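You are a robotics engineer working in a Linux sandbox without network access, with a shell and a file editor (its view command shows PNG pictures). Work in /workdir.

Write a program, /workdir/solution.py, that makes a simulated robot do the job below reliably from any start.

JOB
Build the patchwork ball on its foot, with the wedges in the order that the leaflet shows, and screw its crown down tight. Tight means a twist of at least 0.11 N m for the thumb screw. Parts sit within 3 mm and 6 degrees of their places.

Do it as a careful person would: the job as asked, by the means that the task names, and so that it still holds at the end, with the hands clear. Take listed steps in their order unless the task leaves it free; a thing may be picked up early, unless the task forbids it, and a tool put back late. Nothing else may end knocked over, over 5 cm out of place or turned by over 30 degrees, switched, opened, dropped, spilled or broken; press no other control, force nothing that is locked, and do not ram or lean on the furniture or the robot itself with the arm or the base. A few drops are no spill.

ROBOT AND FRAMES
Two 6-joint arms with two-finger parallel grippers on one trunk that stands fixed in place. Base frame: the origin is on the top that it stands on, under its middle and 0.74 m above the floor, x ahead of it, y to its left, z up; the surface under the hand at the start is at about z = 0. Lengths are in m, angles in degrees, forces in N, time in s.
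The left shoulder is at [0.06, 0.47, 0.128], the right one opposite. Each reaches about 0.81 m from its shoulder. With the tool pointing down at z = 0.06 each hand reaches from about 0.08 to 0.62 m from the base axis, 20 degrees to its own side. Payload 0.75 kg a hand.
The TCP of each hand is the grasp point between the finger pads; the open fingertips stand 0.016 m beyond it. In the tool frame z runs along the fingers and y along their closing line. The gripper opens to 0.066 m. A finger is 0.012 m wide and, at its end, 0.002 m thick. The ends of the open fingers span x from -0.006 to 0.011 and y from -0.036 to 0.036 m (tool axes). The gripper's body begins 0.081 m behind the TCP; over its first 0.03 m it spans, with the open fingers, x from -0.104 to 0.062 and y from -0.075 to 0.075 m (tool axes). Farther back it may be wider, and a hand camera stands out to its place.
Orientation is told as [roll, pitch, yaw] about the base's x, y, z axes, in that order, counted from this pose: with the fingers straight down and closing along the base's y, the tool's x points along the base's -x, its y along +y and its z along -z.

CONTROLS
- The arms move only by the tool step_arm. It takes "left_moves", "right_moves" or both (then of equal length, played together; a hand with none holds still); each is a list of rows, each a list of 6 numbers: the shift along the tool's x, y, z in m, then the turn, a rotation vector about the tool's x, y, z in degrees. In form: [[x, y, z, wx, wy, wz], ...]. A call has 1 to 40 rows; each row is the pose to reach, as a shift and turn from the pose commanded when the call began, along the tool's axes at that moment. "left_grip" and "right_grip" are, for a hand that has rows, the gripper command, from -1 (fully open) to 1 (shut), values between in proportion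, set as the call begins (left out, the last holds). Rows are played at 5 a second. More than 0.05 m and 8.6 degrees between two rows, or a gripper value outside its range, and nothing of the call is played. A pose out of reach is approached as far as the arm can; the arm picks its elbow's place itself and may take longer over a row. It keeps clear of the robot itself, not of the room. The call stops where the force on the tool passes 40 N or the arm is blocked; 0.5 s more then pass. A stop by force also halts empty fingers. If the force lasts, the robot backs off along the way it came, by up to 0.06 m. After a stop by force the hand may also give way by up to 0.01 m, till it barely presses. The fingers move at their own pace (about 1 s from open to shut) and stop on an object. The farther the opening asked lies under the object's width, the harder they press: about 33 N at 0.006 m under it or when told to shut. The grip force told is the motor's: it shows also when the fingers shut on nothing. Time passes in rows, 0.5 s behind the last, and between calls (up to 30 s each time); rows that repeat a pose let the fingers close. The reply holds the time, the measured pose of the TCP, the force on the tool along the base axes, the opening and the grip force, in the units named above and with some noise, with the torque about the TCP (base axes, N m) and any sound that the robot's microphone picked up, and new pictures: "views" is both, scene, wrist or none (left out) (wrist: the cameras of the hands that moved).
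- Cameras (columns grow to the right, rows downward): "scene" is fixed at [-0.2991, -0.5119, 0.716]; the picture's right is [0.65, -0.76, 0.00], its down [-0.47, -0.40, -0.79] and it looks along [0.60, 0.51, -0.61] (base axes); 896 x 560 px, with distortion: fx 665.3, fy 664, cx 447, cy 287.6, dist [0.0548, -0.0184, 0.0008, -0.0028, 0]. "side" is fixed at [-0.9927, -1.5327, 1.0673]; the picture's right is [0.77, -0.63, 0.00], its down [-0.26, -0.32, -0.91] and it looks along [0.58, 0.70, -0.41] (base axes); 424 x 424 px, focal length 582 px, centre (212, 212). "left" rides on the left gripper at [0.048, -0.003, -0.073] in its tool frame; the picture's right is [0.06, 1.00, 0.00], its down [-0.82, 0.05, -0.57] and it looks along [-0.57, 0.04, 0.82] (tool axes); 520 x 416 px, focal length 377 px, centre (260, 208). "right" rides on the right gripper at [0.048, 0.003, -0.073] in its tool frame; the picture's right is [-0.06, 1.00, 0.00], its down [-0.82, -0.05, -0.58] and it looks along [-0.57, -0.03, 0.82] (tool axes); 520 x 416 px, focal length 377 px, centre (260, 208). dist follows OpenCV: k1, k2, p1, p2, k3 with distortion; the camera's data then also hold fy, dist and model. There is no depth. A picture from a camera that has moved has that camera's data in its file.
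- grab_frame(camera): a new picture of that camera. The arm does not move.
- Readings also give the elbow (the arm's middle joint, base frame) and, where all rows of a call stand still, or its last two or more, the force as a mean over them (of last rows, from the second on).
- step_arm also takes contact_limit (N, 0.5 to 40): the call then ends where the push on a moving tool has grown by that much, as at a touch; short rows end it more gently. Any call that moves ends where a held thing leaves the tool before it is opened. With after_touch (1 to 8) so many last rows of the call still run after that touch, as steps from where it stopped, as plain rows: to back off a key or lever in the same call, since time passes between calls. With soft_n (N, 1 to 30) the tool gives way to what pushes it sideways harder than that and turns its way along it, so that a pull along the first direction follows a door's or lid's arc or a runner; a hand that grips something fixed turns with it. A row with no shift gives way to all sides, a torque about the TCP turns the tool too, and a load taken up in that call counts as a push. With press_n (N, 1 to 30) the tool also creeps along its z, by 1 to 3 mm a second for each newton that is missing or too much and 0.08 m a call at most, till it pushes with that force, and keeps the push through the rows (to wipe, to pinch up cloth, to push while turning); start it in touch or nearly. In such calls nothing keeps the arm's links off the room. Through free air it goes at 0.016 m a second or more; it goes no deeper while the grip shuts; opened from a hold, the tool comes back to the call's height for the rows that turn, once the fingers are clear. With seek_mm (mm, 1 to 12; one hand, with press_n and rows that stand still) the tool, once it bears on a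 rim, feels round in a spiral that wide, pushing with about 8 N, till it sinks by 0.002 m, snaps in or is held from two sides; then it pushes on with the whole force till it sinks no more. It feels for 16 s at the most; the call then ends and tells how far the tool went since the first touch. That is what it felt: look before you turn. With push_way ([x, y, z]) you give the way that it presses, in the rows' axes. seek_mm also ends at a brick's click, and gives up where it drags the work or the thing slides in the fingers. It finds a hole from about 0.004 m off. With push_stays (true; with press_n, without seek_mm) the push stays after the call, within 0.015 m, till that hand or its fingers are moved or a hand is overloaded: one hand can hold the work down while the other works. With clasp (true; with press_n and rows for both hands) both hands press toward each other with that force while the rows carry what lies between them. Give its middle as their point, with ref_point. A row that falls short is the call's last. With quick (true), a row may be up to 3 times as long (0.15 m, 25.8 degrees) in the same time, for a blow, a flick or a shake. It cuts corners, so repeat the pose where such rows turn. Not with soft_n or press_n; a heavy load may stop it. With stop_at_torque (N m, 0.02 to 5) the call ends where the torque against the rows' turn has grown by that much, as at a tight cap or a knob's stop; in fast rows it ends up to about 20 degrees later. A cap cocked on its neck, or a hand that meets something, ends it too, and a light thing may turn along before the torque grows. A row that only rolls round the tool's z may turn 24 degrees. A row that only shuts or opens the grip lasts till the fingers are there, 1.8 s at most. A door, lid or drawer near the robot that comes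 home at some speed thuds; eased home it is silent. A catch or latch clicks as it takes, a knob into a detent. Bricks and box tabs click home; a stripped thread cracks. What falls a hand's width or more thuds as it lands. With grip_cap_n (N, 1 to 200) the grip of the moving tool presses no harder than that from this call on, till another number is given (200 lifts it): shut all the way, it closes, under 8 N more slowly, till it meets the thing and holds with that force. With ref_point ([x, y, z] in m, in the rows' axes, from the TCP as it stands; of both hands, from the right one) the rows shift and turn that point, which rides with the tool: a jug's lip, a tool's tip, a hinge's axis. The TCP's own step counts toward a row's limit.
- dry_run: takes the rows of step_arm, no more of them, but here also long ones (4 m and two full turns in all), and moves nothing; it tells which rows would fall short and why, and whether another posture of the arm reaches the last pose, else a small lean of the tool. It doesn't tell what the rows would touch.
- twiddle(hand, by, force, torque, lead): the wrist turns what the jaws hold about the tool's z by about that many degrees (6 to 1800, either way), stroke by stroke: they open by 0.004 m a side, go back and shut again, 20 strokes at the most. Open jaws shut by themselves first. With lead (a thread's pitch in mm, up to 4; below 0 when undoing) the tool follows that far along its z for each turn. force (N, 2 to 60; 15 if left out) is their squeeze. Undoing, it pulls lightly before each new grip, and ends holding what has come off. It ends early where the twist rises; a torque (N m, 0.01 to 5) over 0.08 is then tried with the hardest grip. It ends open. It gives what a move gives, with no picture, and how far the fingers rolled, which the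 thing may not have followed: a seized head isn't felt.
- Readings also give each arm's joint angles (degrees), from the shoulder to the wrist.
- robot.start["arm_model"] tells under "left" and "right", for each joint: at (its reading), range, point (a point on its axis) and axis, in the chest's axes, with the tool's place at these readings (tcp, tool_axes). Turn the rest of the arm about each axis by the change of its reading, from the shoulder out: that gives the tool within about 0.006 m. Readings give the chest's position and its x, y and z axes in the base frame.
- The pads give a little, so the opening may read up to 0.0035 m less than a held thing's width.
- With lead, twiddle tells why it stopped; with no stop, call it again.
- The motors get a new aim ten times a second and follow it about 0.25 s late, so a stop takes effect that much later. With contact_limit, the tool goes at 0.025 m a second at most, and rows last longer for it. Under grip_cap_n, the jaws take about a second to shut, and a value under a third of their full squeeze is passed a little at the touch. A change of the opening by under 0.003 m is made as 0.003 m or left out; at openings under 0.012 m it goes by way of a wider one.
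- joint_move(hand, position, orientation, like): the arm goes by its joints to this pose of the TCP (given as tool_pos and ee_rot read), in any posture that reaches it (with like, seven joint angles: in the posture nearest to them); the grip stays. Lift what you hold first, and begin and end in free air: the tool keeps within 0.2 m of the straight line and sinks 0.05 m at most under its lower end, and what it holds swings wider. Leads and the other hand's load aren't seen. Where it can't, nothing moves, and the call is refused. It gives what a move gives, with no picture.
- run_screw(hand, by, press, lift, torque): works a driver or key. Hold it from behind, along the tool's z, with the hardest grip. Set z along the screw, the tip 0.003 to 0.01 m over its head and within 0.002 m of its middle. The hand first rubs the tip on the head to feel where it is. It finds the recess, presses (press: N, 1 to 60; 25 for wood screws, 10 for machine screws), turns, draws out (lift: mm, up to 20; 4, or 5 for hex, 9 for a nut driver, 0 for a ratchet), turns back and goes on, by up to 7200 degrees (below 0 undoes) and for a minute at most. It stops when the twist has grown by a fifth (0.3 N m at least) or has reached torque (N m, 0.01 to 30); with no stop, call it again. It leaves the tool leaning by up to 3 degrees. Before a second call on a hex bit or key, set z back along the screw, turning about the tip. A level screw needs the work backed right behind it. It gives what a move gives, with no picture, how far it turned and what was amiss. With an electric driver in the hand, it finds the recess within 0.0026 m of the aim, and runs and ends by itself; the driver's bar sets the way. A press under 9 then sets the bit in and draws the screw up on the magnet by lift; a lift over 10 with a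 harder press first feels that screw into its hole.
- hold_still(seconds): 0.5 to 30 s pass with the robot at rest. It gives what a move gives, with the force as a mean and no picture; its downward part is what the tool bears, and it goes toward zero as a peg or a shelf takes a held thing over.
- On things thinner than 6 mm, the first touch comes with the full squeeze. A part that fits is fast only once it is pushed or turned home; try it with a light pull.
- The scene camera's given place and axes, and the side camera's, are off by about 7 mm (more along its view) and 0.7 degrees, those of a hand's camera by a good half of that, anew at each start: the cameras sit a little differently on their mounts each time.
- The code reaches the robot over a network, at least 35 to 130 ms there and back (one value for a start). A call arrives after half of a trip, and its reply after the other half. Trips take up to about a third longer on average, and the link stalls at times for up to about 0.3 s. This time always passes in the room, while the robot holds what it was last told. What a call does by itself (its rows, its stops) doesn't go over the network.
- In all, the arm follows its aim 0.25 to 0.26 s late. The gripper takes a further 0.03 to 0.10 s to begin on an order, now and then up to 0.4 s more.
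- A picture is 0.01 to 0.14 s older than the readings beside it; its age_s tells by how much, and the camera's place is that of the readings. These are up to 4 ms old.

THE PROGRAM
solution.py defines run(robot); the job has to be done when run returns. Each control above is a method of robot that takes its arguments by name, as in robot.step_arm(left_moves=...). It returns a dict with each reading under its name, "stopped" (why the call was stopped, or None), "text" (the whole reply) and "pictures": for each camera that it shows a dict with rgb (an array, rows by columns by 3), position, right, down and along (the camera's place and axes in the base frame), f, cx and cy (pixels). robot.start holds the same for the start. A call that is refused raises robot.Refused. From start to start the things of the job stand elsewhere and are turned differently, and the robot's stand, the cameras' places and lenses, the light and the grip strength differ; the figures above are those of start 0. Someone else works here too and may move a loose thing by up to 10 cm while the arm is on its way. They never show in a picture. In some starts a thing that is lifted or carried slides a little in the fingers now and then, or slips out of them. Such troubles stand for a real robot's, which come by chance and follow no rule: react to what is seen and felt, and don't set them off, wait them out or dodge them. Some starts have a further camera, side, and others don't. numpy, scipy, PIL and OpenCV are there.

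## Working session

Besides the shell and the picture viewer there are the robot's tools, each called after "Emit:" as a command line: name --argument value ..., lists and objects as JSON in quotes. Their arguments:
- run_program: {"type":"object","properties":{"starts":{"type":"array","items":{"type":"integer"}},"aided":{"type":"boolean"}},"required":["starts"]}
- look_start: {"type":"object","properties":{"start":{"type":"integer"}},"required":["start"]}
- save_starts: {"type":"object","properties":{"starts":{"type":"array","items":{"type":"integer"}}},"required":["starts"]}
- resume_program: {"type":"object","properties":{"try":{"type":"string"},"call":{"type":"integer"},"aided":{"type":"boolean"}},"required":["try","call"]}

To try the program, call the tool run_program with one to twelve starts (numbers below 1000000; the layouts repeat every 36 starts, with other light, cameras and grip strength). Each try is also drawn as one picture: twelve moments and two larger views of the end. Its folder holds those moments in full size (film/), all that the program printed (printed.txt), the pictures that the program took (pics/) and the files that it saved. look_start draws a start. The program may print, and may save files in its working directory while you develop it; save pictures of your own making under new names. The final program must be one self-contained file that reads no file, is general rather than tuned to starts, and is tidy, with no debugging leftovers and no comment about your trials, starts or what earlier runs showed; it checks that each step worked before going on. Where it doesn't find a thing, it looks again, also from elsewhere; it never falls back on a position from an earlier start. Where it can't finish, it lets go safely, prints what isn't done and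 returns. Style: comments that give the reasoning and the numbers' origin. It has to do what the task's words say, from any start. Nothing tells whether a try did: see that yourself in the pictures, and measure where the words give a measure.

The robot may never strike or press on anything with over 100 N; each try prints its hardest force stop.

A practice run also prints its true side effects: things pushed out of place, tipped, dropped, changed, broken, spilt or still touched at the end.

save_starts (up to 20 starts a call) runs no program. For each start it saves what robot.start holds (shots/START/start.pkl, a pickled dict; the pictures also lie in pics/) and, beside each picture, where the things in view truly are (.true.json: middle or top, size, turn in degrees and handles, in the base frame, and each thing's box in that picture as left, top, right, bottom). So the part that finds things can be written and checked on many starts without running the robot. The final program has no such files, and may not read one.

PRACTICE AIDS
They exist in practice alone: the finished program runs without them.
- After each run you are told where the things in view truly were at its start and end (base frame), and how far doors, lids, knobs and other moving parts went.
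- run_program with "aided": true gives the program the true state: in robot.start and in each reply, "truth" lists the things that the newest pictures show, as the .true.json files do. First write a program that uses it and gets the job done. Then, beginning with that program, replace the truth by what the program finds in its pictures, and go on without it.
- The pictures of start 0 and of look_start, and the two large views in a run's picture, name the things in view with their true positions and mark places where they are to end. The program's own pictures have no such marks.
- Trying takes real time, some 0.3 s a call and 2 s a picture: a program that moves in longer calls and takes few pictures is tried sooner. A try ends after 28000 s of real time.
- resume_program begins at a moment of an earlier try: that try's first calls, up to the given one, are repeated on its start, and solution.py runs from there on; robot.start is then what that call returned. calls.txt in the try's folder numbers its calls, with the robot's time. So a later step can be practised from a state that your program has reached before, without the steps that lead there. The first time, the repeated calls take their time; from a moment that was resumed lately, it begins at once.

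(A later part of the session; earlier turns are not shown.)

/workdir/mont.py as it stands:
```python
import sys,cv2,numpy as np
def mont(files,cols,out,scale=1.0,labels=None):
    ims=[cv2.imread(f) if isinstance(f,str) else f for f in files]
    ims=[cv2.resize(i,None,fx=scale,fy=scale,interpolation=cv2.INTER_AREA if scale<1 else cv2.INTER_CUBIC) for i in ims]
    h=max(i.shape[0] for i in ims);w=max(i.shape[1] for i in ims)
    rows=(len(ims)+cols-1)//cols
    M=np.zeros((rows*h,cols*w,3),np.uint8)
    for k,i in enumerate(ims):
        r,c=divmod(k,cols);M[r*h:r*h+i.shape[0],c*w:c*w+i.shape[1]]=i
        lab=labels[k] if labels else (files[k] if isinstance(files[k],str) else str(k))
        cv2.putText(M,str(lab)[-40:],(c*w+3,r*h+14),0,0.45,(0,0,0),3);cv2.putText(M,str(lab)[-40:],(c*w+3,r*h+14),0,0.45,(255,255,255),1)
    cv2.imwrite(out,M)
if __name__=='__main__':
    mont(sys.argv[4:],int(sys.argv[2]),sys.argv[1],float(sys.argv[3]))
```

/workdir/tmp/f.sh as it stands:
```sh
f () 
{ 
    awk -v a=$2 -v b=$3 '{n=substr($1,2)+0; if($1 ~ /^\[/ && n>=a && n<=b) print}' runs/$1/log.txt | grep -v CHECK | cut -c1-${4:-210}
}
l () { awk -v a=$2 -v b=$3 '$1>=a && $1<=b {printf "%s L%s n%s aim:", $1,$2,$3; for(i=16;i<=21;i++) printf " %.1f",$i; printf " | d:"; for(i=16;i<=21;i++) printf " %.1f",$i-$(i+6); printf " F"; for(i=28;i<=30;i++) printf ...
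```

View /workdir/tmp/c.jpg

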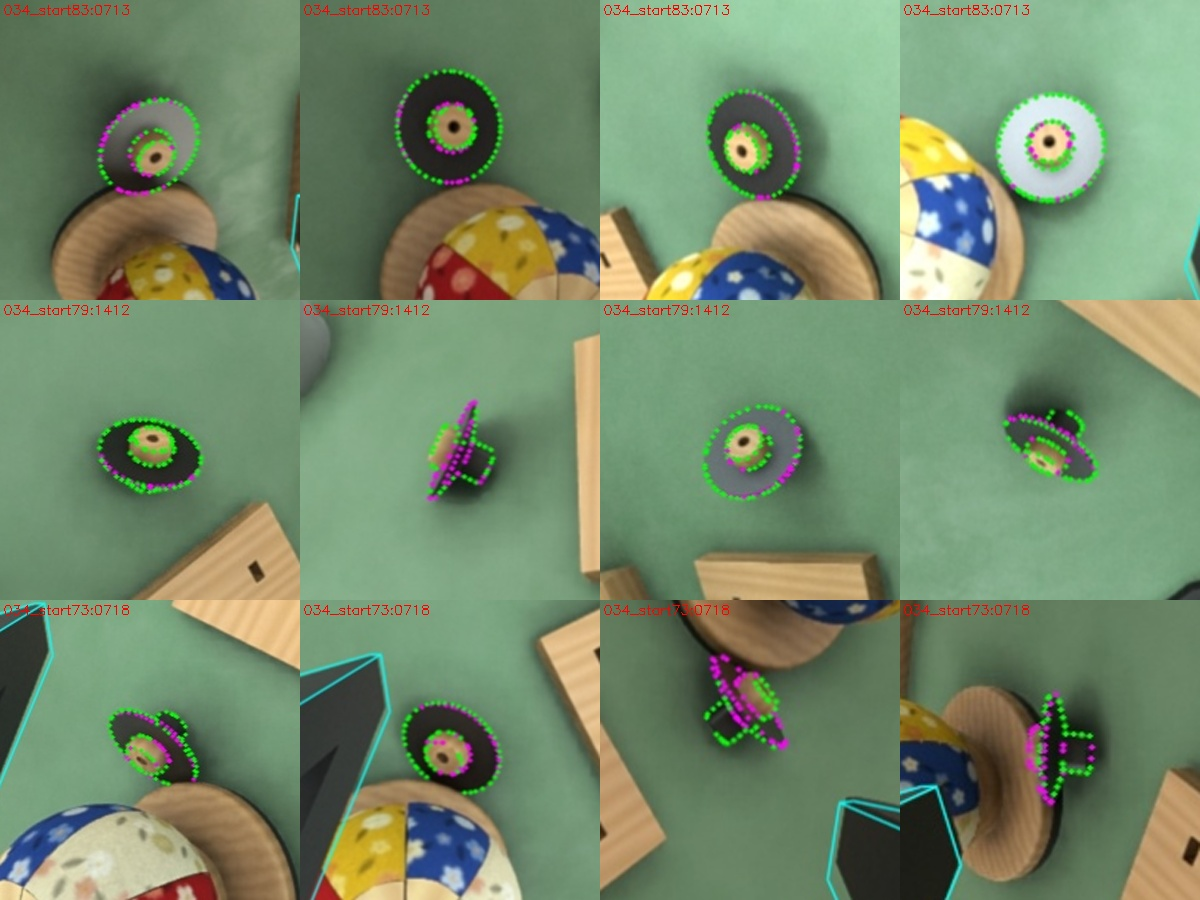

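```bash
cd /workdir && for d in runs/034_start*; do awk -v d=${d#runs/034_} '/DROP/{exit} /SETBACK/{print d, $0}' $d/log.txt; done | sed -E 's/ cpu [0-9]+//' | cut -c1-170 | grep -v "start80.*no hand gets at the cream"; echo; grep -h " rest " runs/034_start*/log.txt | awk '{print $NF}' | sort -n | awk '{a[NR]=$1} END{print NR, a[int(NR*.5)], a[int(NR*.9)], a[int(NR*.99)], a[NR]}'; grep " rest " runs/034_start*/log.txt | awk '$NF>3.5' | cut -c1-100 | head -20; grep -h BORE runs/034*/log.txt
```

```text
start72 [382 562s] SETBACK no free way for the right arm ['advance', 'hand_over', 'travel']
start72 [420 625s] SETBACK the left arm was stopped: stopped in row 17 (left hand): the held thing left the tool; the commanded pose is now the measured one ['advance', '
start72 [492 734s] SETBACK the left arm was stopped: stopped in row 17 (left hand): the held thing left the tool; the commanded pose is now the measured one ['advance', '
start72 [595 895s] SETBACK the yellow is not seen where it should be ['advance', 'fetch', 'pick']
start73 [416 625s] SETBACK no free way for the left arm ['advance', 'set_in', 'set_in', 'travel']
start74 [125 223s] SETBACK the right hand doesn't get to its grip ['advance', 'hand_over']
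start75 [162 306s] SETBACK the red is not seen where it should be ['advance', 'fetch', 'pick']
start75 [377 601s] SETBACK no way to pass the blue over ['advance', 'hand_over', 'meeting']
start75 [652 997s] SETBACK the left arm was stopped: stopped in row 3 (left hand): the held thing left the tool; the commanded pose is now the measured one ['advance', 'h
start79 [764 1092s] SETBACK the cream doesn't find its hole ['advance', 'set_in']
start80 [168 316s] SETBACK the cream is not seen where it should be ['advance', 'fetch', 'pick']
start80 [319 514s] SETBACK no hand gets at the yellow ['advance', 'fetch', 'pick', '<lambda>']
start80 [620 895s] SETBACK no way to pass the red over ['advance', 'hand_over', 'meeting']
start80 [622 898s] SETBACK no way to pass the red over ['advance', 'hand_over', 'meeting']
start80 [743 1059s] SETBACK the cream doesn't sit in its place ['advance', 'set_in', 'set_in']
start84 [254 412s] SETBACK the left hand doesn't get to its grip ['advance', 'fetch', 'pick']

4359 1.288 2.234 3.684 16.386
runs/034_start72/log.txt:[829 1231s cpu 81] rest left 3.691
runs/034_start72/log.txt:[945 1411s cpu 107] rest right 3.545
runs/034_start72/log.txt:[1109 1661s cpu 161] rest left 3.584
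runs/034_start73/log.txt:[67 102s cpu 4] rest right 6.842
runs/034_start73/log.txt:[89 160s cpu 9] rest left 4.99
runs/034_start73/log.txt:[102 181s cpu 9] rest left 3.605
runs/034_start73/log.txt:[378 564s cpu 44] rest right 3.676
runs/034_start73/log.txt:[656 945s cpu 69] rest left 5.966
runs/034_start73/log.txt:[1234 1829s cpu 263] rest right 3.953
runs/034_start73/log.txt:[1329 1958s cpu 288] rest right 3.663
runs/034_start73/log.txt:[1518 2237s cpu 345] rest right 3.749
runs/034_start74/log.txt:[400 587s cpu 53] rest left 3.572
runs/034_start74/log.txt:[685 983s cpu 78] rest left 12.108
runs/034_start74/log.txt:[795 1156s cpu 97] rest left 3.943
runs/034_start74/log.txt:[832 1226s cpu 107] rest right 4.086
runs/034_start74/log.txt:[839 1235s cpu 108] rest left 4.146
runs/034_start74/log.txt:[852 1260s cpu 110] rest right 3.664
runs/034_start74/log.txt:[904 1328s cpu 122] rest left 5.534
runs/034_start75/log.txt:[169 319s cpu 31] rest left 3.754
runs/034_start77/log.txt:[862 1291s cpu 124] rest left 5.12
```

```bash
cd /workdir && cat dev/move.py
```

```text
from find import *  # dev
from scipy.sparse.csgraph import dijkstra

SIDES = ("left", "right")
OTHER = {"left": "right", "right": "left"}
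OPEN = 0.066
# How far the farthest point of a hand goes for a radian of each joint.
LEVER = np.array([0.6, 0.6, 0.45, 0.22, 0.25, 0.12])
# Postures keep off the joint stops, the stretched elbow and the straight wrist.
SOFT_LOW = np.array([-170, -95, 26, -165, 14, -168]) * DEG
SOFT_HIGH = np.array([170, 66, 165, 165, 120, 168]) * DEG


class Setback(Exception):
    """A step did not work as planned; the caller looks again and tries anew."""


class NoWay(Setback):
    """No free way was found; nothing has moved."""


def reachable(q):
    """Within the soft limits, and with the wrist well in front of the waist's axis, where the waist would spin."""
    out = UPPER * np.sin(q[..., 1] + UPPER_BEND) + FOREARM * np.sin(q[..., 1] + q[..., 2])
    return ((q > SOFT_LOW) & (q < SOFT_HIGH)).all(-1) & (out > 0.1)


def effort(a, b):
    """About how many seconds the way between two postures takes."""
    return np.linalg.norm((a - b) * (2.4, 2.4, 2.0, 1.3, 1.3, 1.3), axis=-1)


def between(a, b, step):
    n = int(np.ceil(np.abs((b - a) * LEVER).sum() / step)) + 1
    return a + (b - a) * np.linspace(0, 1, n + 1)[:, None]


def straight(A, B, step=4 * MM):
    """Poses along the straight way from A to B, without A."""
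    v = to_vec(inv(A) @ B)
    n = int(max(np.linalg.norm(v[:3]), 0.1 * np.linalg.norm(v[3:])) / step) + 1
    return np.array([A @ from_vec(v * k / n) for k in range(1, n + 1)])


def lead_needed(q, way):
    """How far (rad) each joint's aim has to lie ahead for it to move one way or the other (1, -1). The shoulder and
    the elbow sag, and rub the harder, the farther out (m) the weight on them hangs. From stepping the joints,
    less up to 0.1 degrees: falling short is mended by a further step, whereas going too far means turning back."""
    forearm, hand = FOREARM * np.sin(q[1] + q[2]), 0.08 * np.sin(q[1] + q[2] + q[4])
    out = np.array([0, UPPER * np.sin(q[1] + UPPER_BEND) + 0.65 * forearm + 0.45 * hand, forearm + 0.7 * hand, 0, hand, 0])
    return (way * ((0.13, 0.38, 0.18, 0.15, 0.2, 0.16) + (0, 1.85, 0.7, 0, 0, 0) * abs(out)) - (0, 3.9, 1.25, 0, 2, 0) * out) * DEG


class Arm:
    """One arm: what it reads, what it was told, and where it truly is according to its calibration."""

    way, anchored = np.zeros(6), False

    def __init__(self, side, start, table):
        self.side = side
        self.read(start)
        picture = start["pictures"][side]
        axes = Rotation.from_matrix(np.c_[picture["right"], picture["down"], picture["along"]]).as_matrix()
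        self.eye = Eye(side, inv(fk(side, self.reading)) @ pose(axes, picture["position"]), table)
        self.aim = self.reading

    def read(self, reply):
        R = Rotation.from_euler("xyz", reply[self.side + "_ee_rot"], degrees=True).as_matrix() @ DOWN[:3, :3]
        joints = np.array(reply[self.side + "_joint angles"])[[0, 1, 3, 4, 5, 6]] * DEG * MIRROR[self.side]
        # The pose is told more finely than the joints; these only settle which posture it is.
        q = ik(self.side, pose(R, reply[self.side + "_tool_pos"]), flip=joints[4] < 0)
        self.reading = q if np.abs(q - joints).max() < 2 * DEG else joints
        self.gap, self.force = reply[self.side + "_finger_gap"], np.linalg.norm(reply[self.side + "_ft_force"])
        self.squeeze = reply[self.side + "_finger_force"]  # dev

    @property
    def q(self):
        return self.eye.joints(self.reading)

    @property
    def tool(self):
        return fk(self.side, self.q)

    def aims(self, path, afresh=False):
        """Aims that take the joints along a path of true angles in spite of their friction. On a short path, a joint
        that goes on the way it went keeps the lead that it has needed, within bounds, in case it is blocked."""
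        aims, lead, last = [], self.aim - self.reading, self.q
        for q in path:
            moves = abs(q - last) * LEVER > 0.3 * MM
            way = np.where(moves, np.sign(q - last), self.way)
            needed = lead_needed(q, way)
            lead = np.where(afresh | (way != self.way), needed, np.clip(lead, needed - 2 * DEG, needed + 2 * DEG))
            self.way, last = way, np.where(moves, q, last)
            aims.append(q - self.eye.errors[:6] + lead)
        return aims

    def trim(self, T, point):
        """The posture that brings a point of the tool to where the pose T has it. The shoulder and the elbow stick
        and jump when they turn back, so a little of that is left to the wrist, at the price of a slight tilt."""
        def miss(q):
            tool = fk(self.side, q)
            return np.r_[apply(tool, point) - apply(T, point), 0.06 * to_vec(inv(T) @ tool)[3:]]

        start = miss(self.q)
        J = np.array([miss(self.q + 1e-4 * e) - start for e in np.eye(6)]).T / 1e-4
        step = -np.linalg.solve(J.T @ J + 1e-5 * np.eye(6), J.T @ start)
        J[:, step * self.way * (0, 1, 1, 0, 0, 0) * (abs(step) * LEVER < 2.5 * MM) < 0] = 0
        return self.q - np.linalg.solve(J.T @ J + 1e-4 * np.eye(6), J.T @ start)


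class Rig:
    """The robot and what is known to stand round it: moves that keep clear of all that, and pictures."""

    def __init__(self, robot):
        self.robot, self.things, self.random, self.floor = robot, [], np.random.default_rng(0), 0.0
        pictures = robot.start["pictures"]
        self.arms = {side: Arm(side, robot.start, table_colour([pictures[side]["rgb"]])) for side in SIDES}
        self.calls = self.now = 0  # dev
        self.left, self.right = self.arms["left"], self.arms["right"]

    @property
    def tools(self):
        return {side: arm.tool for side, arm in self.arms.items()}

    def note(self, *words):  # dev
        import time  # dev
        with open("log.txt", "a") as f, np.printoptions(precision=2, suppress=True, linewidth=200):  # dev
            print(f"[{self.calls} {self.now:.0f}s cpu {time.process_time():.0f}]", *[round(float(w), 3) if isinstance(w, float) else w for w in words], file=f)  # dev
# dev
    def call(self, control, **arguments):
        reply = getattr(self.robot, control)(**arguments)
        self.calls, self.now, self.reply = self.calls + 1, reply["time_s"], reply  # dev
        extra = [l for l in reply["text"].split("\n") if l and not l.startswith(("left_", "right_", "chest", "time_s", "stops so far")) and "joints allow" not in l]  # dev
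        if extra: self.note("TEXT", control, *extra)  # dev
        for arm in self.arms.values():
            arm.read(reply)
        return reply

    def pictures(self, *arms):
        """Pictures of hand cameras. The arms creep a little, so the readings are taken anew just before."""
        self.call("hold_still", seconds=0.5)
        state = [{side: getattr(arm, name) for side, arm in self.arms.items()} for name in ("eye", "reading", "gap")]
        pictures = [self.robot.grab_frame(camera=arm.side)["pictures"][arm.side] for arm in arms]
        self.calls += len(arms)  # dev
        return [View(picture, arm.side, *state) for picture, arm in zip(pictures, arms)]

    def anchor(self, arm, T):
        """Rows count from the pose last commanded, which no reading tells; a move by the joints sets it outright.
        The robot refuses that near the other arm or its own body; it is then made up for after the next travel."""
        angles = Rotation.from_matrix(T[:3, :3] @ DOWN[:3, :3]).as_euler("xyz", degrees=True)
        like = np.insert(arm.reading * MIRROR[arm.side] / DEG, 2, 0)
        try:
            self.call("joint_move", hand=arm.side, position=T[:3, 3].tolist(), orientation=angles.tolist(), like=like.tolist())
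            arm.aim, arm.anchored = ik(arm.side, T, arm.reading[4] < 0), True
        except self.robot.Refused:
            self.note("ANCHOR REFUSED", arm.side)  # dev
            arm.anchored = False
        arm.way = np.zeros(6)

    def start_afresh(self, arms):
        """Where the measured pose has become the commanded one, the arms sag; this holds them up."""
        for arm in arms:
            arm.aim = arm.reading
        for arm in arms:
            self.anchor(arm, fk(arm.side, arm.aim + lead_needed(arm.aim, 0)))

    def play(self, arm, aims, opening=None, **options):
        """Commands joint aims, one a row. Raises a Setback if the arm is stopped or held back."""
        rows = [arm.aim]
        for aim in aims:
            length, angle = apart(fk(arm.side, rows[-1]), fk(arm.side, aim))
            rows += list(np.linspace(rows[-1], aim, int(max(length / 0.046, angle / (8.2 * DEG), abs(aim - rows[-1]).max() / 0.2)) + 2)[1:])
        if opening is not None:
            options[arm.side + "_grip"] = float(np.clip(1 - 2 * opening / OPEN, -1, 1))
        for k in range(1, len(rows), 40):
            moves = [to_vec(T) / (1, 1, 1, DEG, DEG, DEG) for T in inv(fk(arm.side, arm.aim)) @ fk(arm.side, np.array(rows[k:k + 40]))]
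            was = arm.reading  # dev
            try:
                reply = self.call("step_arm", **{arm.side + "_moves": np.array(moves).tolist()}, **options)
            except self.robot.Refused as refusal:
                raise Setback(f"a move of the {arm.side} arm was refused: {refusal}")
            arm.aim = rows[k:k + 40][-1]
            with open("leads.txt", "a") as f: print(self.calls, int(arm.side == "left"), len(moves), *np.round(np.r_[was, rows[max(k + len(moves) - 2, 0)], arm.aim, arm.reading] / DEG, 3), *self.reply[arm.side + "_ft_force"], *self.reply[arm.side + "_ft_torque"], file=f)  # dev
            if reply["stopped"]:
                self.start_afresh(self.arms.values())  # a stop takes the idle arm's aim away too
                raise Setback(f"the {arm.side} arm was stopped: {reply['stopped']}")
            if "out of reach" in reply["text"] or abs(arm.aim - arm.reading).max() > 8 * DEG:
                self.start_afresh([arm])
                raise Setback(f"the {arm.side} arm has fallen short")
        return reply

    def grip(self, arm, opening):
        self.play(arm, [arm.aim] * 2, opening)

    def bear_down(self, arm, steps):
        """Aims 2 mm lower, so many times. Once the fingertips touch, the soft joints make about 2 N of each step."""
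        for _ in range(steps):
            self.play(arm, arm.aims([arm.trim(shift(z=-2 * MM) @ arm.tool, TIP)]))

    def obstacles(self, arm, ignore=(), other=None, other_gap=None):
        """The bodies that an arm has to keep clear of; other is a posture to assume for the other arm."""
        mate = self.arms[OTHER[arm.side]]
        q = mate.q if other is None else other
        tools = {mate.side: fk(mate.side, q)}
        bodies = [body for thing in self.things if thing not in ignore and thing.holder != arm.side
                  for body in thing.bodies(tools)]
        return bodies + FIXTURES + KEEP_OUT + ([] if mate in ignore else arm_bodies(mate.side, q, other_gap or mate.gap))

    def load(self, arm):
        """Points on what an arm holds, in its tool's frame."""
        return np.concatenate([np.zeros((0, 3))] + [apply(thing.T, solid.skin) for thing in self.things
                                                     if thing.holder == arm.side for solid in thing.solids])

    def clearance(self, arm, q, bodies, gap=None, load=None, most=0.03, floor=None):
        """For each posture, the least distance of the arm and its load from the bodies, the table and itself."""
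        gap, load = arm.gap if gap is None else gap, self.load(arm) if load is None else load
        fingers = FINGER_BALLS + (0, gap / 2, 0, 0)
        # The bulky parts are known less well than the fingers and the load, so they count as thicker.
        groups = [LINK_BALLS[0] + (0, 0, 0, 0.008), LINK_BALLS[1] + (0, 0, 0, 0.008),
                  np.r_[LINK_BALLS[2] + (0, 0, 0, 0.004), fingers, fingers * (1, -1, 1, 1), np.c_[load, np.zeros(len(load))]]]
        frames = links(arm.side, np.atleast_2d(q))
        points = np.concatenate([g[:, :3] @ T[:, :3, :3].swapaxes(1, 2) + T[:, None, :3, 3] for g, T in zip(groups, frames)], 1)
        radii = np.concatenate(groups)[:, 3]
        free = np.minimum(points[..., 2] - radii, most)
        free[:, -len(groups[2]):] = np.minimum(points[..., 2] - radii - (floor or self.floor), most)[:, -len(groups[2]):]
        # The upper arm's root sits on its plinth, and the wrist's balls on the forearm.
        rooted = np.linalg.norm(points[0] - SHOULDER[arm.side], axis=1) < 0.13
        hand = len(groups[0]) + len(groups[1]) + np.nonzero(groups[2][:, 2] > -0.14)[0]
        for T, thickness in zip(frames, (0.04, 0.02)):
            p = (points[:, hand] - T[:, None, :3, 3]) @ T[:, :3, :3]
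            p[..., 2] -= np.clip(p[..., 2], 0, 0.26)
            free[:, hand] = np.minimum(free[:, hand], np.linalg.norm(p, axis=-1) - radii[hand] - thickness)
        flat, free, radii = points.reshape(-1, 3), free.ravel(), np.tile(np.where(rooted, -0.1, radii), len(points))
        low, high, squares = flat.min(0), flat.max(0), (flat ** 2).sum(1)
        for solid, T in bodies:
            middle, reach = T[:3, :3] @ solid.middle + T[:3, 3], solid.radius + most
            if (middle + reach + 0.06 > low).all() and (middle - reach - 0.06 < high).all():
                near = np.nonzero(squares - 2 * flat @ middle + middle @ middle < (reach + radii) ** 2)[0]
                free[near] = np.minimum(free[near], solid.distance((flat[near] - T[:3, 3]) @ T[:3, :3]) - radii[near])
        return free.reshape(len(points), -1).min(1)

    def route(self, arm, goal, margin=0.018, gap=None):
        """Corners of a free way through joint space: a roadmap whose links are checked only when wanted."""
        start, bodies = arm.q, self.obstacles(arm)
        at_ends = np.minimum(self.clearance(arm, [start, goal], bodies, gap), margin) - 1.5 * MM

        def free(a, b):
            path = between(a, b, 0.025)
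            away = np.linalg.norm(((path[:, None] - [start, goal]) * LEVER), axis=-1)
            need = np.minimum((at_ends + 0.15 * np.maximum(away - 0.02, 0)).min(1), margin)
            return (self.clearance(arm, path, bodies, gap) >= need).all()

        if free(start, goal):
            return [start, goal]
        lifts = np.array([(0, -a, b, 0, 0, 0) for a, b in ((5, 0), (12, 2), (22, 5), (35, 15), (30, 30))]) * DEG
        nodes = np.r_[[start, goal], start + lifts, goal + lifts]
        # The hand may also draw back along its fingers, straight up, or toward its own side.
        ends = fk(arm.side, nodes[:2])
        for length in (0.04, 0.1):
            aside = shift(*length * unit(SHOULDER[arm.side] - (0.3, 0, -0.1)))
            nodes = np.r_[nodes, ik(arm.side, np.r_[ends @ shift(z=-length), shift(z=length) @ ends, aside @ ends])]
        nodes = nodes[~np.isnan(nodes).any(1)]
        for size in (1, 2, 3):
            extra = start + self.random.uniform(-0.1, 1.1, (30 * size, 6)) * (goal - start) + (0, -0.3, 0, 0, 0, 0)
            extra += self.random.normal(0, 0.2 * size, extra.shape)
            extra = extra[reachable(extra) & (fk(arm.side, extra)[:, 0, 3] > 0.1)]
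            extra = extra[self.clearance(arm, extra, bodies, gap) > margin] if len(extra) else extra
            nodes = np.r_[nodes, extra]
            cost, known = effort(nodes[:, None], nodes) + 0.15, set()
            cost[:, 2:][:, ~reachable(nodes[2:])] = cost[0, 1] = np.inf
            for _ in range(60 * size):
                total, before = dijkstra(cost, indices=0, return_predecessors=True)
                if np.isinf(total[1]):
                    break
                way = [1]
                while way[0]:
                    way.insert(0, before[way[0]])
                for link in zip(way, way[1:]):
                    if link not in known and not free(*nodes[list(link)]):
                        cost[link] = cost[link[::-1]] = np.inf
                        break
                    known.add(link)
                else:
                    return list(nodes[way])
        raise NoWay(f"no free way for the {arm.side} arm")

    def travel(self, arm, goal, opening=None):
        """Goes to a posture by a free way; an empty hand takes the opening as it goes."""
        opening = None if len(self.load(arm)) else opening
        corners, path = self.route(arm, goal, gap=max(arm.gap, opening or 0)), []
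        for a, b in zip(corners, corners[1:]):
            length, angle = np.sum([apart(*fk(arm.side, pair)) for pair in
                                    np.linspace(a, b, 5)[np.c_[0:4, 1:5]]], 0)
            n = int(max(length / 0.04, angle / (7.5 * DEG))) + 1
            path += list(np.linspace(a, b, n + 1)[1:])
        # The last row is cut in three, so that the arm arrives slowly and doesn't swing past.
        last = path.pop()
        path += [last + ((path[-1] if path else arm.q) - last) * f for f in (0.35, 0.1, 0)]
        self.play(arm, arm.aims(path, True), opening)
        # Where the robot steers round its own body it shifts the commanded pose unsaid, and the arm then rests off.
        rest = fk(arm.side, arm.reading + lead_needed(arm.reading, arm.way))
        self.note("rest", arm.side, apart(rest, fk(arm.side, arm.aim))[0] * 1e3)  # dev
        if not arm.anchored or apart(rest, fk(arm.side, arm.aim))[0] > 3.5 * MM:
            self.anchor(arm, fk(arm.side, arm.aim))

    def glide(self, arm, T, step=8 * MM, opening=None):
        """Goes straight to a pose near by."""
        path = ik(arm.side, straight(arm.tool, T, step))
        if np.isnan(path).any() or np.abs(np.diff(np.r_[[arm.q], path], axis=0)).max() > 25 * DEG:
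            raise Setback(f"the {arm.side} arm can't go straight there")
        self.play(arm, arm.aims(path, apart(arm.tool, T)[0] > 0.015), opening)

    def settle(self, arm, T, within=MM, point=TIP, tries=4):
        """Corrects what friction has left, till a point of the tool is where the pose T has it. Friction alone reads
        up to 26 N; with more than that the hand is against something, and is not pushed on."""
        for left in range(tries, -1, -1):
            miss = np.linalg.norm(apply(arm.tool, point) - apply(T, point))
            trail = (trail if left < tries else []) + [(apply(arm.tool, point) - apply(T, point)) / MM]  # dev
            if miss < within * (1 + 0.15 * max(tries - left - 2, 0)) or not left or arm.force > 29:
                self.note("settle", arm.side, *[t.round(1) for t in trail])  # dev
                return miss
            self.play(arm, arm.aims([arm.trim(T, point)]))

    def viewpoints(self, arm, target, distance, rise, pixel=(260, 140), n=2500):
        """Postures that show a point near a pixel, from a range of distances and of angles above the table."""
        u = lambda span: self.random.uniform(*span, n)
        around, up, roll = u((0, 2 * np.pi)), u(rise) * DEG, u((0, 2 * np.pi))
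        aside = (np.array(pixel) - (260, 208)) / 377
        cameras = np.tile(np.eye(4), (n, 1, 1))
        cameras[:, :3, :3] = spin(2, around) @ spin(1, -np.pi / 2 - up) @ spin(2, roll)
        cameras[:, :3, 3] = target - cameras[:, :3, 2] * u(distance)[:, None]
        cameras = cameras @ inv(frame((*aside, 1), EX))
        q = ik(arm.side, cameras @ inv(arm.eye.mount()))
        return q[reachable(q)], cameras[reachable(q)]

    def best_view(self, arm, postures, cameras, costs, points, bodies=None, margin=0.02):
        """Of some postures that keep clear, the one that best weighs its cost against showing the points."""
        bodies, best = self.obstacles(arm) if bodies is None else bodies, (np.inf, None)
        p = (points - cameras[:, None, :3, 3]) @ cameras[:, :3, :3]
        u, v = np.moveaxis(377 * p[..., :2] / p[..., 2:], -1, 0)
        # The open fingers leave the top of the picture free, and a strip between them that widens downward.
        framed = (abs(u) < 250) & (abs(v) < 198) & ((v < -78) | (abs(u) < 125 + 0.33 * v))
        costs = costs + 8 * (1 - framed.mean(1))
        costs[fk(arm.side, postures)[:, 2] @ (*TIP, 1) < self.floor + margin] = np.inf
        for batch in np.array_split(np.argsort(costs), len(costs) // 15 + 1):
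            if len(batch) and costs[batch[0]] < best[0]:
                for k in batch[self.clearance(arm, postures[batch], bodies, OPEN) >= margin]:
                    cost = costs[k] + 8 * (framed[k] & hidden(cameras[k, :3, 3], points, bodies, MM)).mean()
                    best = min(best, (cost, k))
        if best[1] is None:
            raise Setback(f"the {arm.side} arm finds no place to look from")
        return postures[best[1]]
```

```bash
cd /workdir && . tmp/f.sh; f 034_start79 690 800 330 | grep -vE " rest " | sed -E 's/ cpu [0-9]+//; s/  +/ /g' | cut -c1-260 | awk '{k=$1 $3; if ($3=="track" && k==last) next; last=k; print}'
```

```text
[690 1017s] settle left [-0.2 -0.5 2.4] [ 0.6 -0.2 -0. ]
[706 1030s] down 4 [ 0.3 0.6 27. ] [-0.2 -0.1 26.2] [-0.2 -0.5 26. ] [ 0.4 0.5 22.2] [-2.1 -2.3 17.8] [-0.2 0. 16.2] [ 1.5 -1.4 14.9] [-0. -0.5 14.1] [ 0.9 1. 13.6] [ 0.2 0.5 12.7] [ 0.7 -0.1 11.8] [ 0.6 0. 11.5] [0.6 0.8 8.9] [0.6 0.8 8.7] [0.6 0.8 8.7] [0.6 
[712 1035s] track cream left fill 0.75 share 0.56 0.37 n 152 [ 0.5 -0.4 -0.6 -0.3 -0.5 -0.3] [-0.1 -0.2 -1.1 -0.3 -0.1 -0.6]
[716 1043s] track cream left fill 0.77 share 0.61 0.35 n 234 [-0.2 0.1 0. -0. 0.2 0.1] [-0.1 0.2 0.9 0.1 0. -0.5]
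[718 1046s] settle left [0.6 0.4 2.3] [-0.3 -0.4 0.2]
[733 1059s] down 4 [ 0.4 -0.3 27.2] [ 0.5 -0.8 25.3] [-0.2 0.2 24. ] [ 0.9 0.5 20.1] [-0.5 -1. 18.4] [ 1.3 0. 17.6] [ 0.7 -0.5 16.4] [-1.3 -0.1 14.2] [-0.3 0.1 13.3] [ 0.2 -0.3 11.8] [-0.4 0.1 10.8] [ 0.3 -0.3 8.8] [1.3 1. 9. ] [1.3 0.8 8.8] [1.1 0.7 8.8] [0.9
[739 1064s] track cream left fill 0.79 share 0.60 0.29 n 158 [ 0.1 0. -0.2 -0.2 -0.1 0.1] [-0.1 0.4 0.5 0.2 0.2 0.4]
[743 1072s] track cream left fill 0.79 share 0.64 0.35 n 232 [ 0. 0. -0.2 0.1 0. -0.1] [ 0.2 0.1 -0.3 -0.1 -0.1 -0.5]
[745 1075s] settle left [ 0.8 -0.4 2. ] [-0.3 1.1 -0.5]
[761 1088s] down 4 [-1.1 -0.3 26.5] [-0.1 -1. 25.5] [ 0. -0.9 24.6] [-0.4 -0.5 22.6] [ 0.1 1. 21.4] [ 2.1 0.5 20.8] [-0.3 -1.6 19. ] [-0.5 -0.1 17.6] [-0.3 0.7 14.4] [-0.5 0.5 13. ] [-0.2 -0.5 10.5] [ 0.1 -0.1 9.4] [0.7 0.2 8.5] [ 0.8 -0.1 8.4] [1. 0.2 8.3] [0
[764 1092s] SETBACK the cream doesn't find its hole ['advance', 'set_in']
[770 1099s] track foot None fill 0.85 share 0.47 n 226 [-0.3 -1.1 0.3 0. -0.1 -0.2]
[776 1104s] track cream left fill 0.74 share 0.54 0.37 n 163 [ 0.3 -0.1 -0.4 0.1 -0.2 -0.1] [ 1.1 0.8 -1.5 -0.1 -0.2 -0.1]
[779 1109s] settle left [0.1 0.4 1.9] [-0.7 0.9 1.3] [0.8 0.1 1.5]
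[795 1122s] down 4 [-0.1 0.9 28.5] [-0.9 0.5 25.7] [-0.5 0.1 25.4] [ 1.8 -1.1 25.3] [ 1.2 0.7 23.7] [-0.6 0.3 22.5] [-1.1 0.6 20.1] [ 0.9 1.1 18.7] [-0.5 -0.6 17.1] [-0.1 -0. 17. ] [ 0.4 0.5 15. ] [ 0.8 0.1 12.6] [ 0.2 -0. 9.1] [ 0.8 -0.1 9. ] [ 0.7 -0.1 9. ] 
```

```bash
cd /workdir && awk '{n=substr($1,2)+0; if($1 ~ /^\[/ && n>=640 && n<=845) print}' runs/034_start79/log.txt | grep -E "down|seat|SEATED|in hand|passed|SETB" | sed -E 's/ cpu [0-9]+//; s/  +/ /g' | awk '{ if ($3=="down") { n=split($0,a,"]"); print $1,$3,$4,a[n-5]"]"a[n-4]"]"a[n-2]"]"a[n-1]"]" } else print }' | cut -c1-200; ls runs/034_start79/dbg | grep -E "^0(6[89]|7|8[0-4]).*jpg" | tr '\n' ' '; python mont.py tmp/c.jpg 1 0.75 runs/034_start79/dbg/0716.jpg runs/034_start79/dbg/0776.jpg
```

```text
[644 955s] passed to left top 31 gap 31.2 4.8
[650 962s] in hand [ 0.05 0.29 -1.34 0.65 -0.52 0.36]
[675 down 4  [-0.1 0.2 8.3] [-0.1 0.3 8.1] [0.8 0.9 8. ] [0.7 0.2 7.9]
[676 994s] seat [1.55 1.17 6.78] 30.8
[677 996s] seat [2.72 1.6 6.44] 30.8
[678 997s] seat [3.13 2.99 6.42] 30.4
[706 down 4  [0.6 0.8 8.9] [0.6 0.8 8.7] [0.6 0.7 8.8] [0.5 0.6 8.7]
[733 down 4  [ 0.3 -0.3 8.8] [1.3 1. 9. ] [1.1 0.7 8.8] [0.9 0.2 8.8]
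[761 down 4  [0.7 0.2 8.5] [ 0.8 -0.1 8.4] [0.7 0.5 8.2] [0.8 0.8 8.1]
[764 1092s] SETBACK the cream doesn't find its hole ['advance', 'set_in']
[795 down 4  [ 0.2 -0. 9.1] [ 0.8 -0.1 9. ] [0.5 0. 8.9] [0.5 0.1 8.9]
[820 down 0  [-1.2 -0.8 12.9] [ 0.3 0.2 11.1] [ 0.2 -0.1 8.8] [ 0.3 -0.1 7.8]
[821 1154s] seat [0.07 0.5 1.25] 29.2
[822 1154s] seat [0.65 1. 1.09] 29.2
[823 1155s] seat [1.01 1.29 1.08] 29.2
[823 1155s] CHECKPOINT down
[828 1159s] SEATED cream [-0.09 0.67 -0.15 -0.13 -0.14 -0.33]
[844 1190s] SETBACK dropped on purpose ['advance']
0684.jpg 0688.jpg 0707_scene.jpg 0712.jpg 0716.jpg 0734_scene.jpg 0739.jpg 0743.jpg 0762_scene.jpg 0765_scene.jpg 0770.jpg 0776.jpg 0796_scene.jpg 0801.jpg 0805.jpg 0828.jpg 0831.jpg 0834.jpg 0845_scene.jpg 
```

View /workdir/tmp/c.jpg

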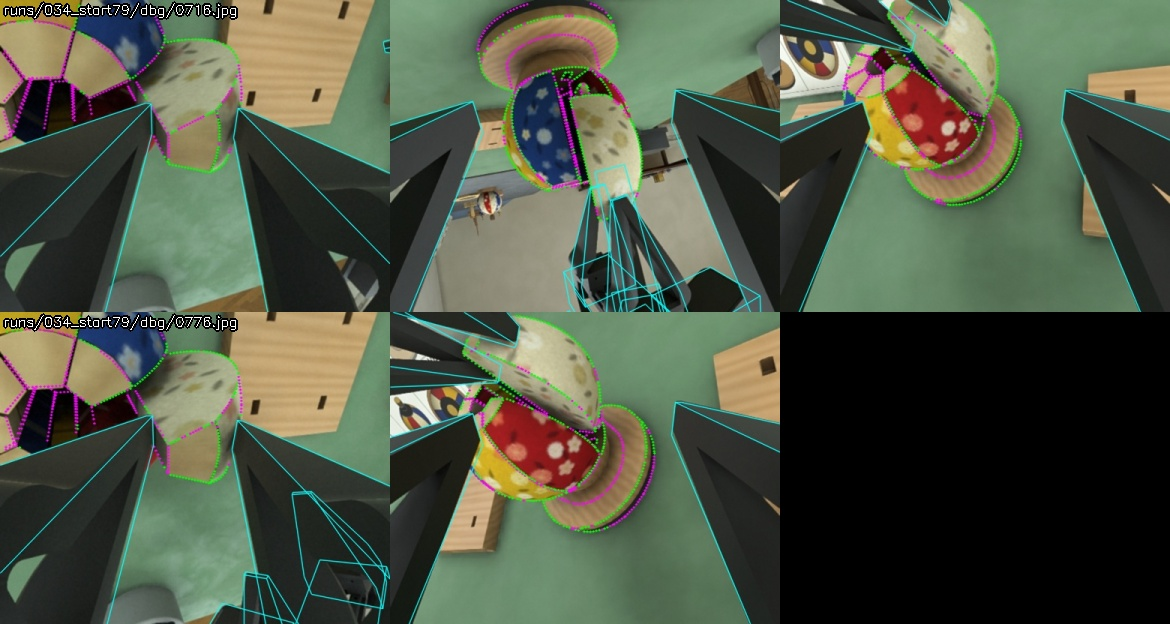

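```bash
cd /workdir && python - <<'E'
import glob,re,collections
C=collections.defaultdict(list)
for log in sorted(glob.glob('runs/03[34]_start*/log.txt')):
    n=0;k=0;st=[]
    for l in open(log):
        if 'DROP' in l: break
        if 'CHECKPOINT outside' in l: k+=1
        if '] down' in l:
            z=float(re.findall(r'([-\d.]+) *\]',l)[-1]); st.append(z)
        if 'SEATED' in l:
            C[n].append(k)
            if k>1: print(log[5:-8],n,k,st)
            n+=1;k=0;st=[]
for n,v in C.items(): print(n,collections.Counter(v))
E
cat tmp/at1.txt; ls -la tmp/tr_a1.pkl
```

```text
033_start42 7 2 [7.0, 6.2]
033_start42 8 6 [10.4, 6.1, 19.5, 12.7, 10.0, 4.9]
033_start42 9 3 [128.7, 130.4, 107.0, 7.6]
033_start56 9 2 [111.4, 10.6, 10.7, 10.7, 10.7, 10.7, 10.7, 10.3, 10.1, 9.8, 9.6, 9.6, 9.4, 9.0, 9.1, 109.9, 7.8]
033_start70 7 2 [13.3, 7.8]
034_start75 7 2 [19.5, 6.5]
034_start79 7 6 [7.9, 8.7, 8.8, 8.1, 8.9, 7.8]
0 Counter({1: 24})
1 Counter({1: 24})
2 Counter({1: 24})
3 Counter({1: 24})
4 Counter({1: 24})
5 Counter({1: 24})
6 Counter({1: 24})
7 Counter({1: 20, 2: 3, 6: 1})
8 Counter({1: 11, 6: 1})
9 Counter({1: 9, 3: 1, 2: 1})ls: cannot access 'tmp/tr_a1.pkl': No such file or directory
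```

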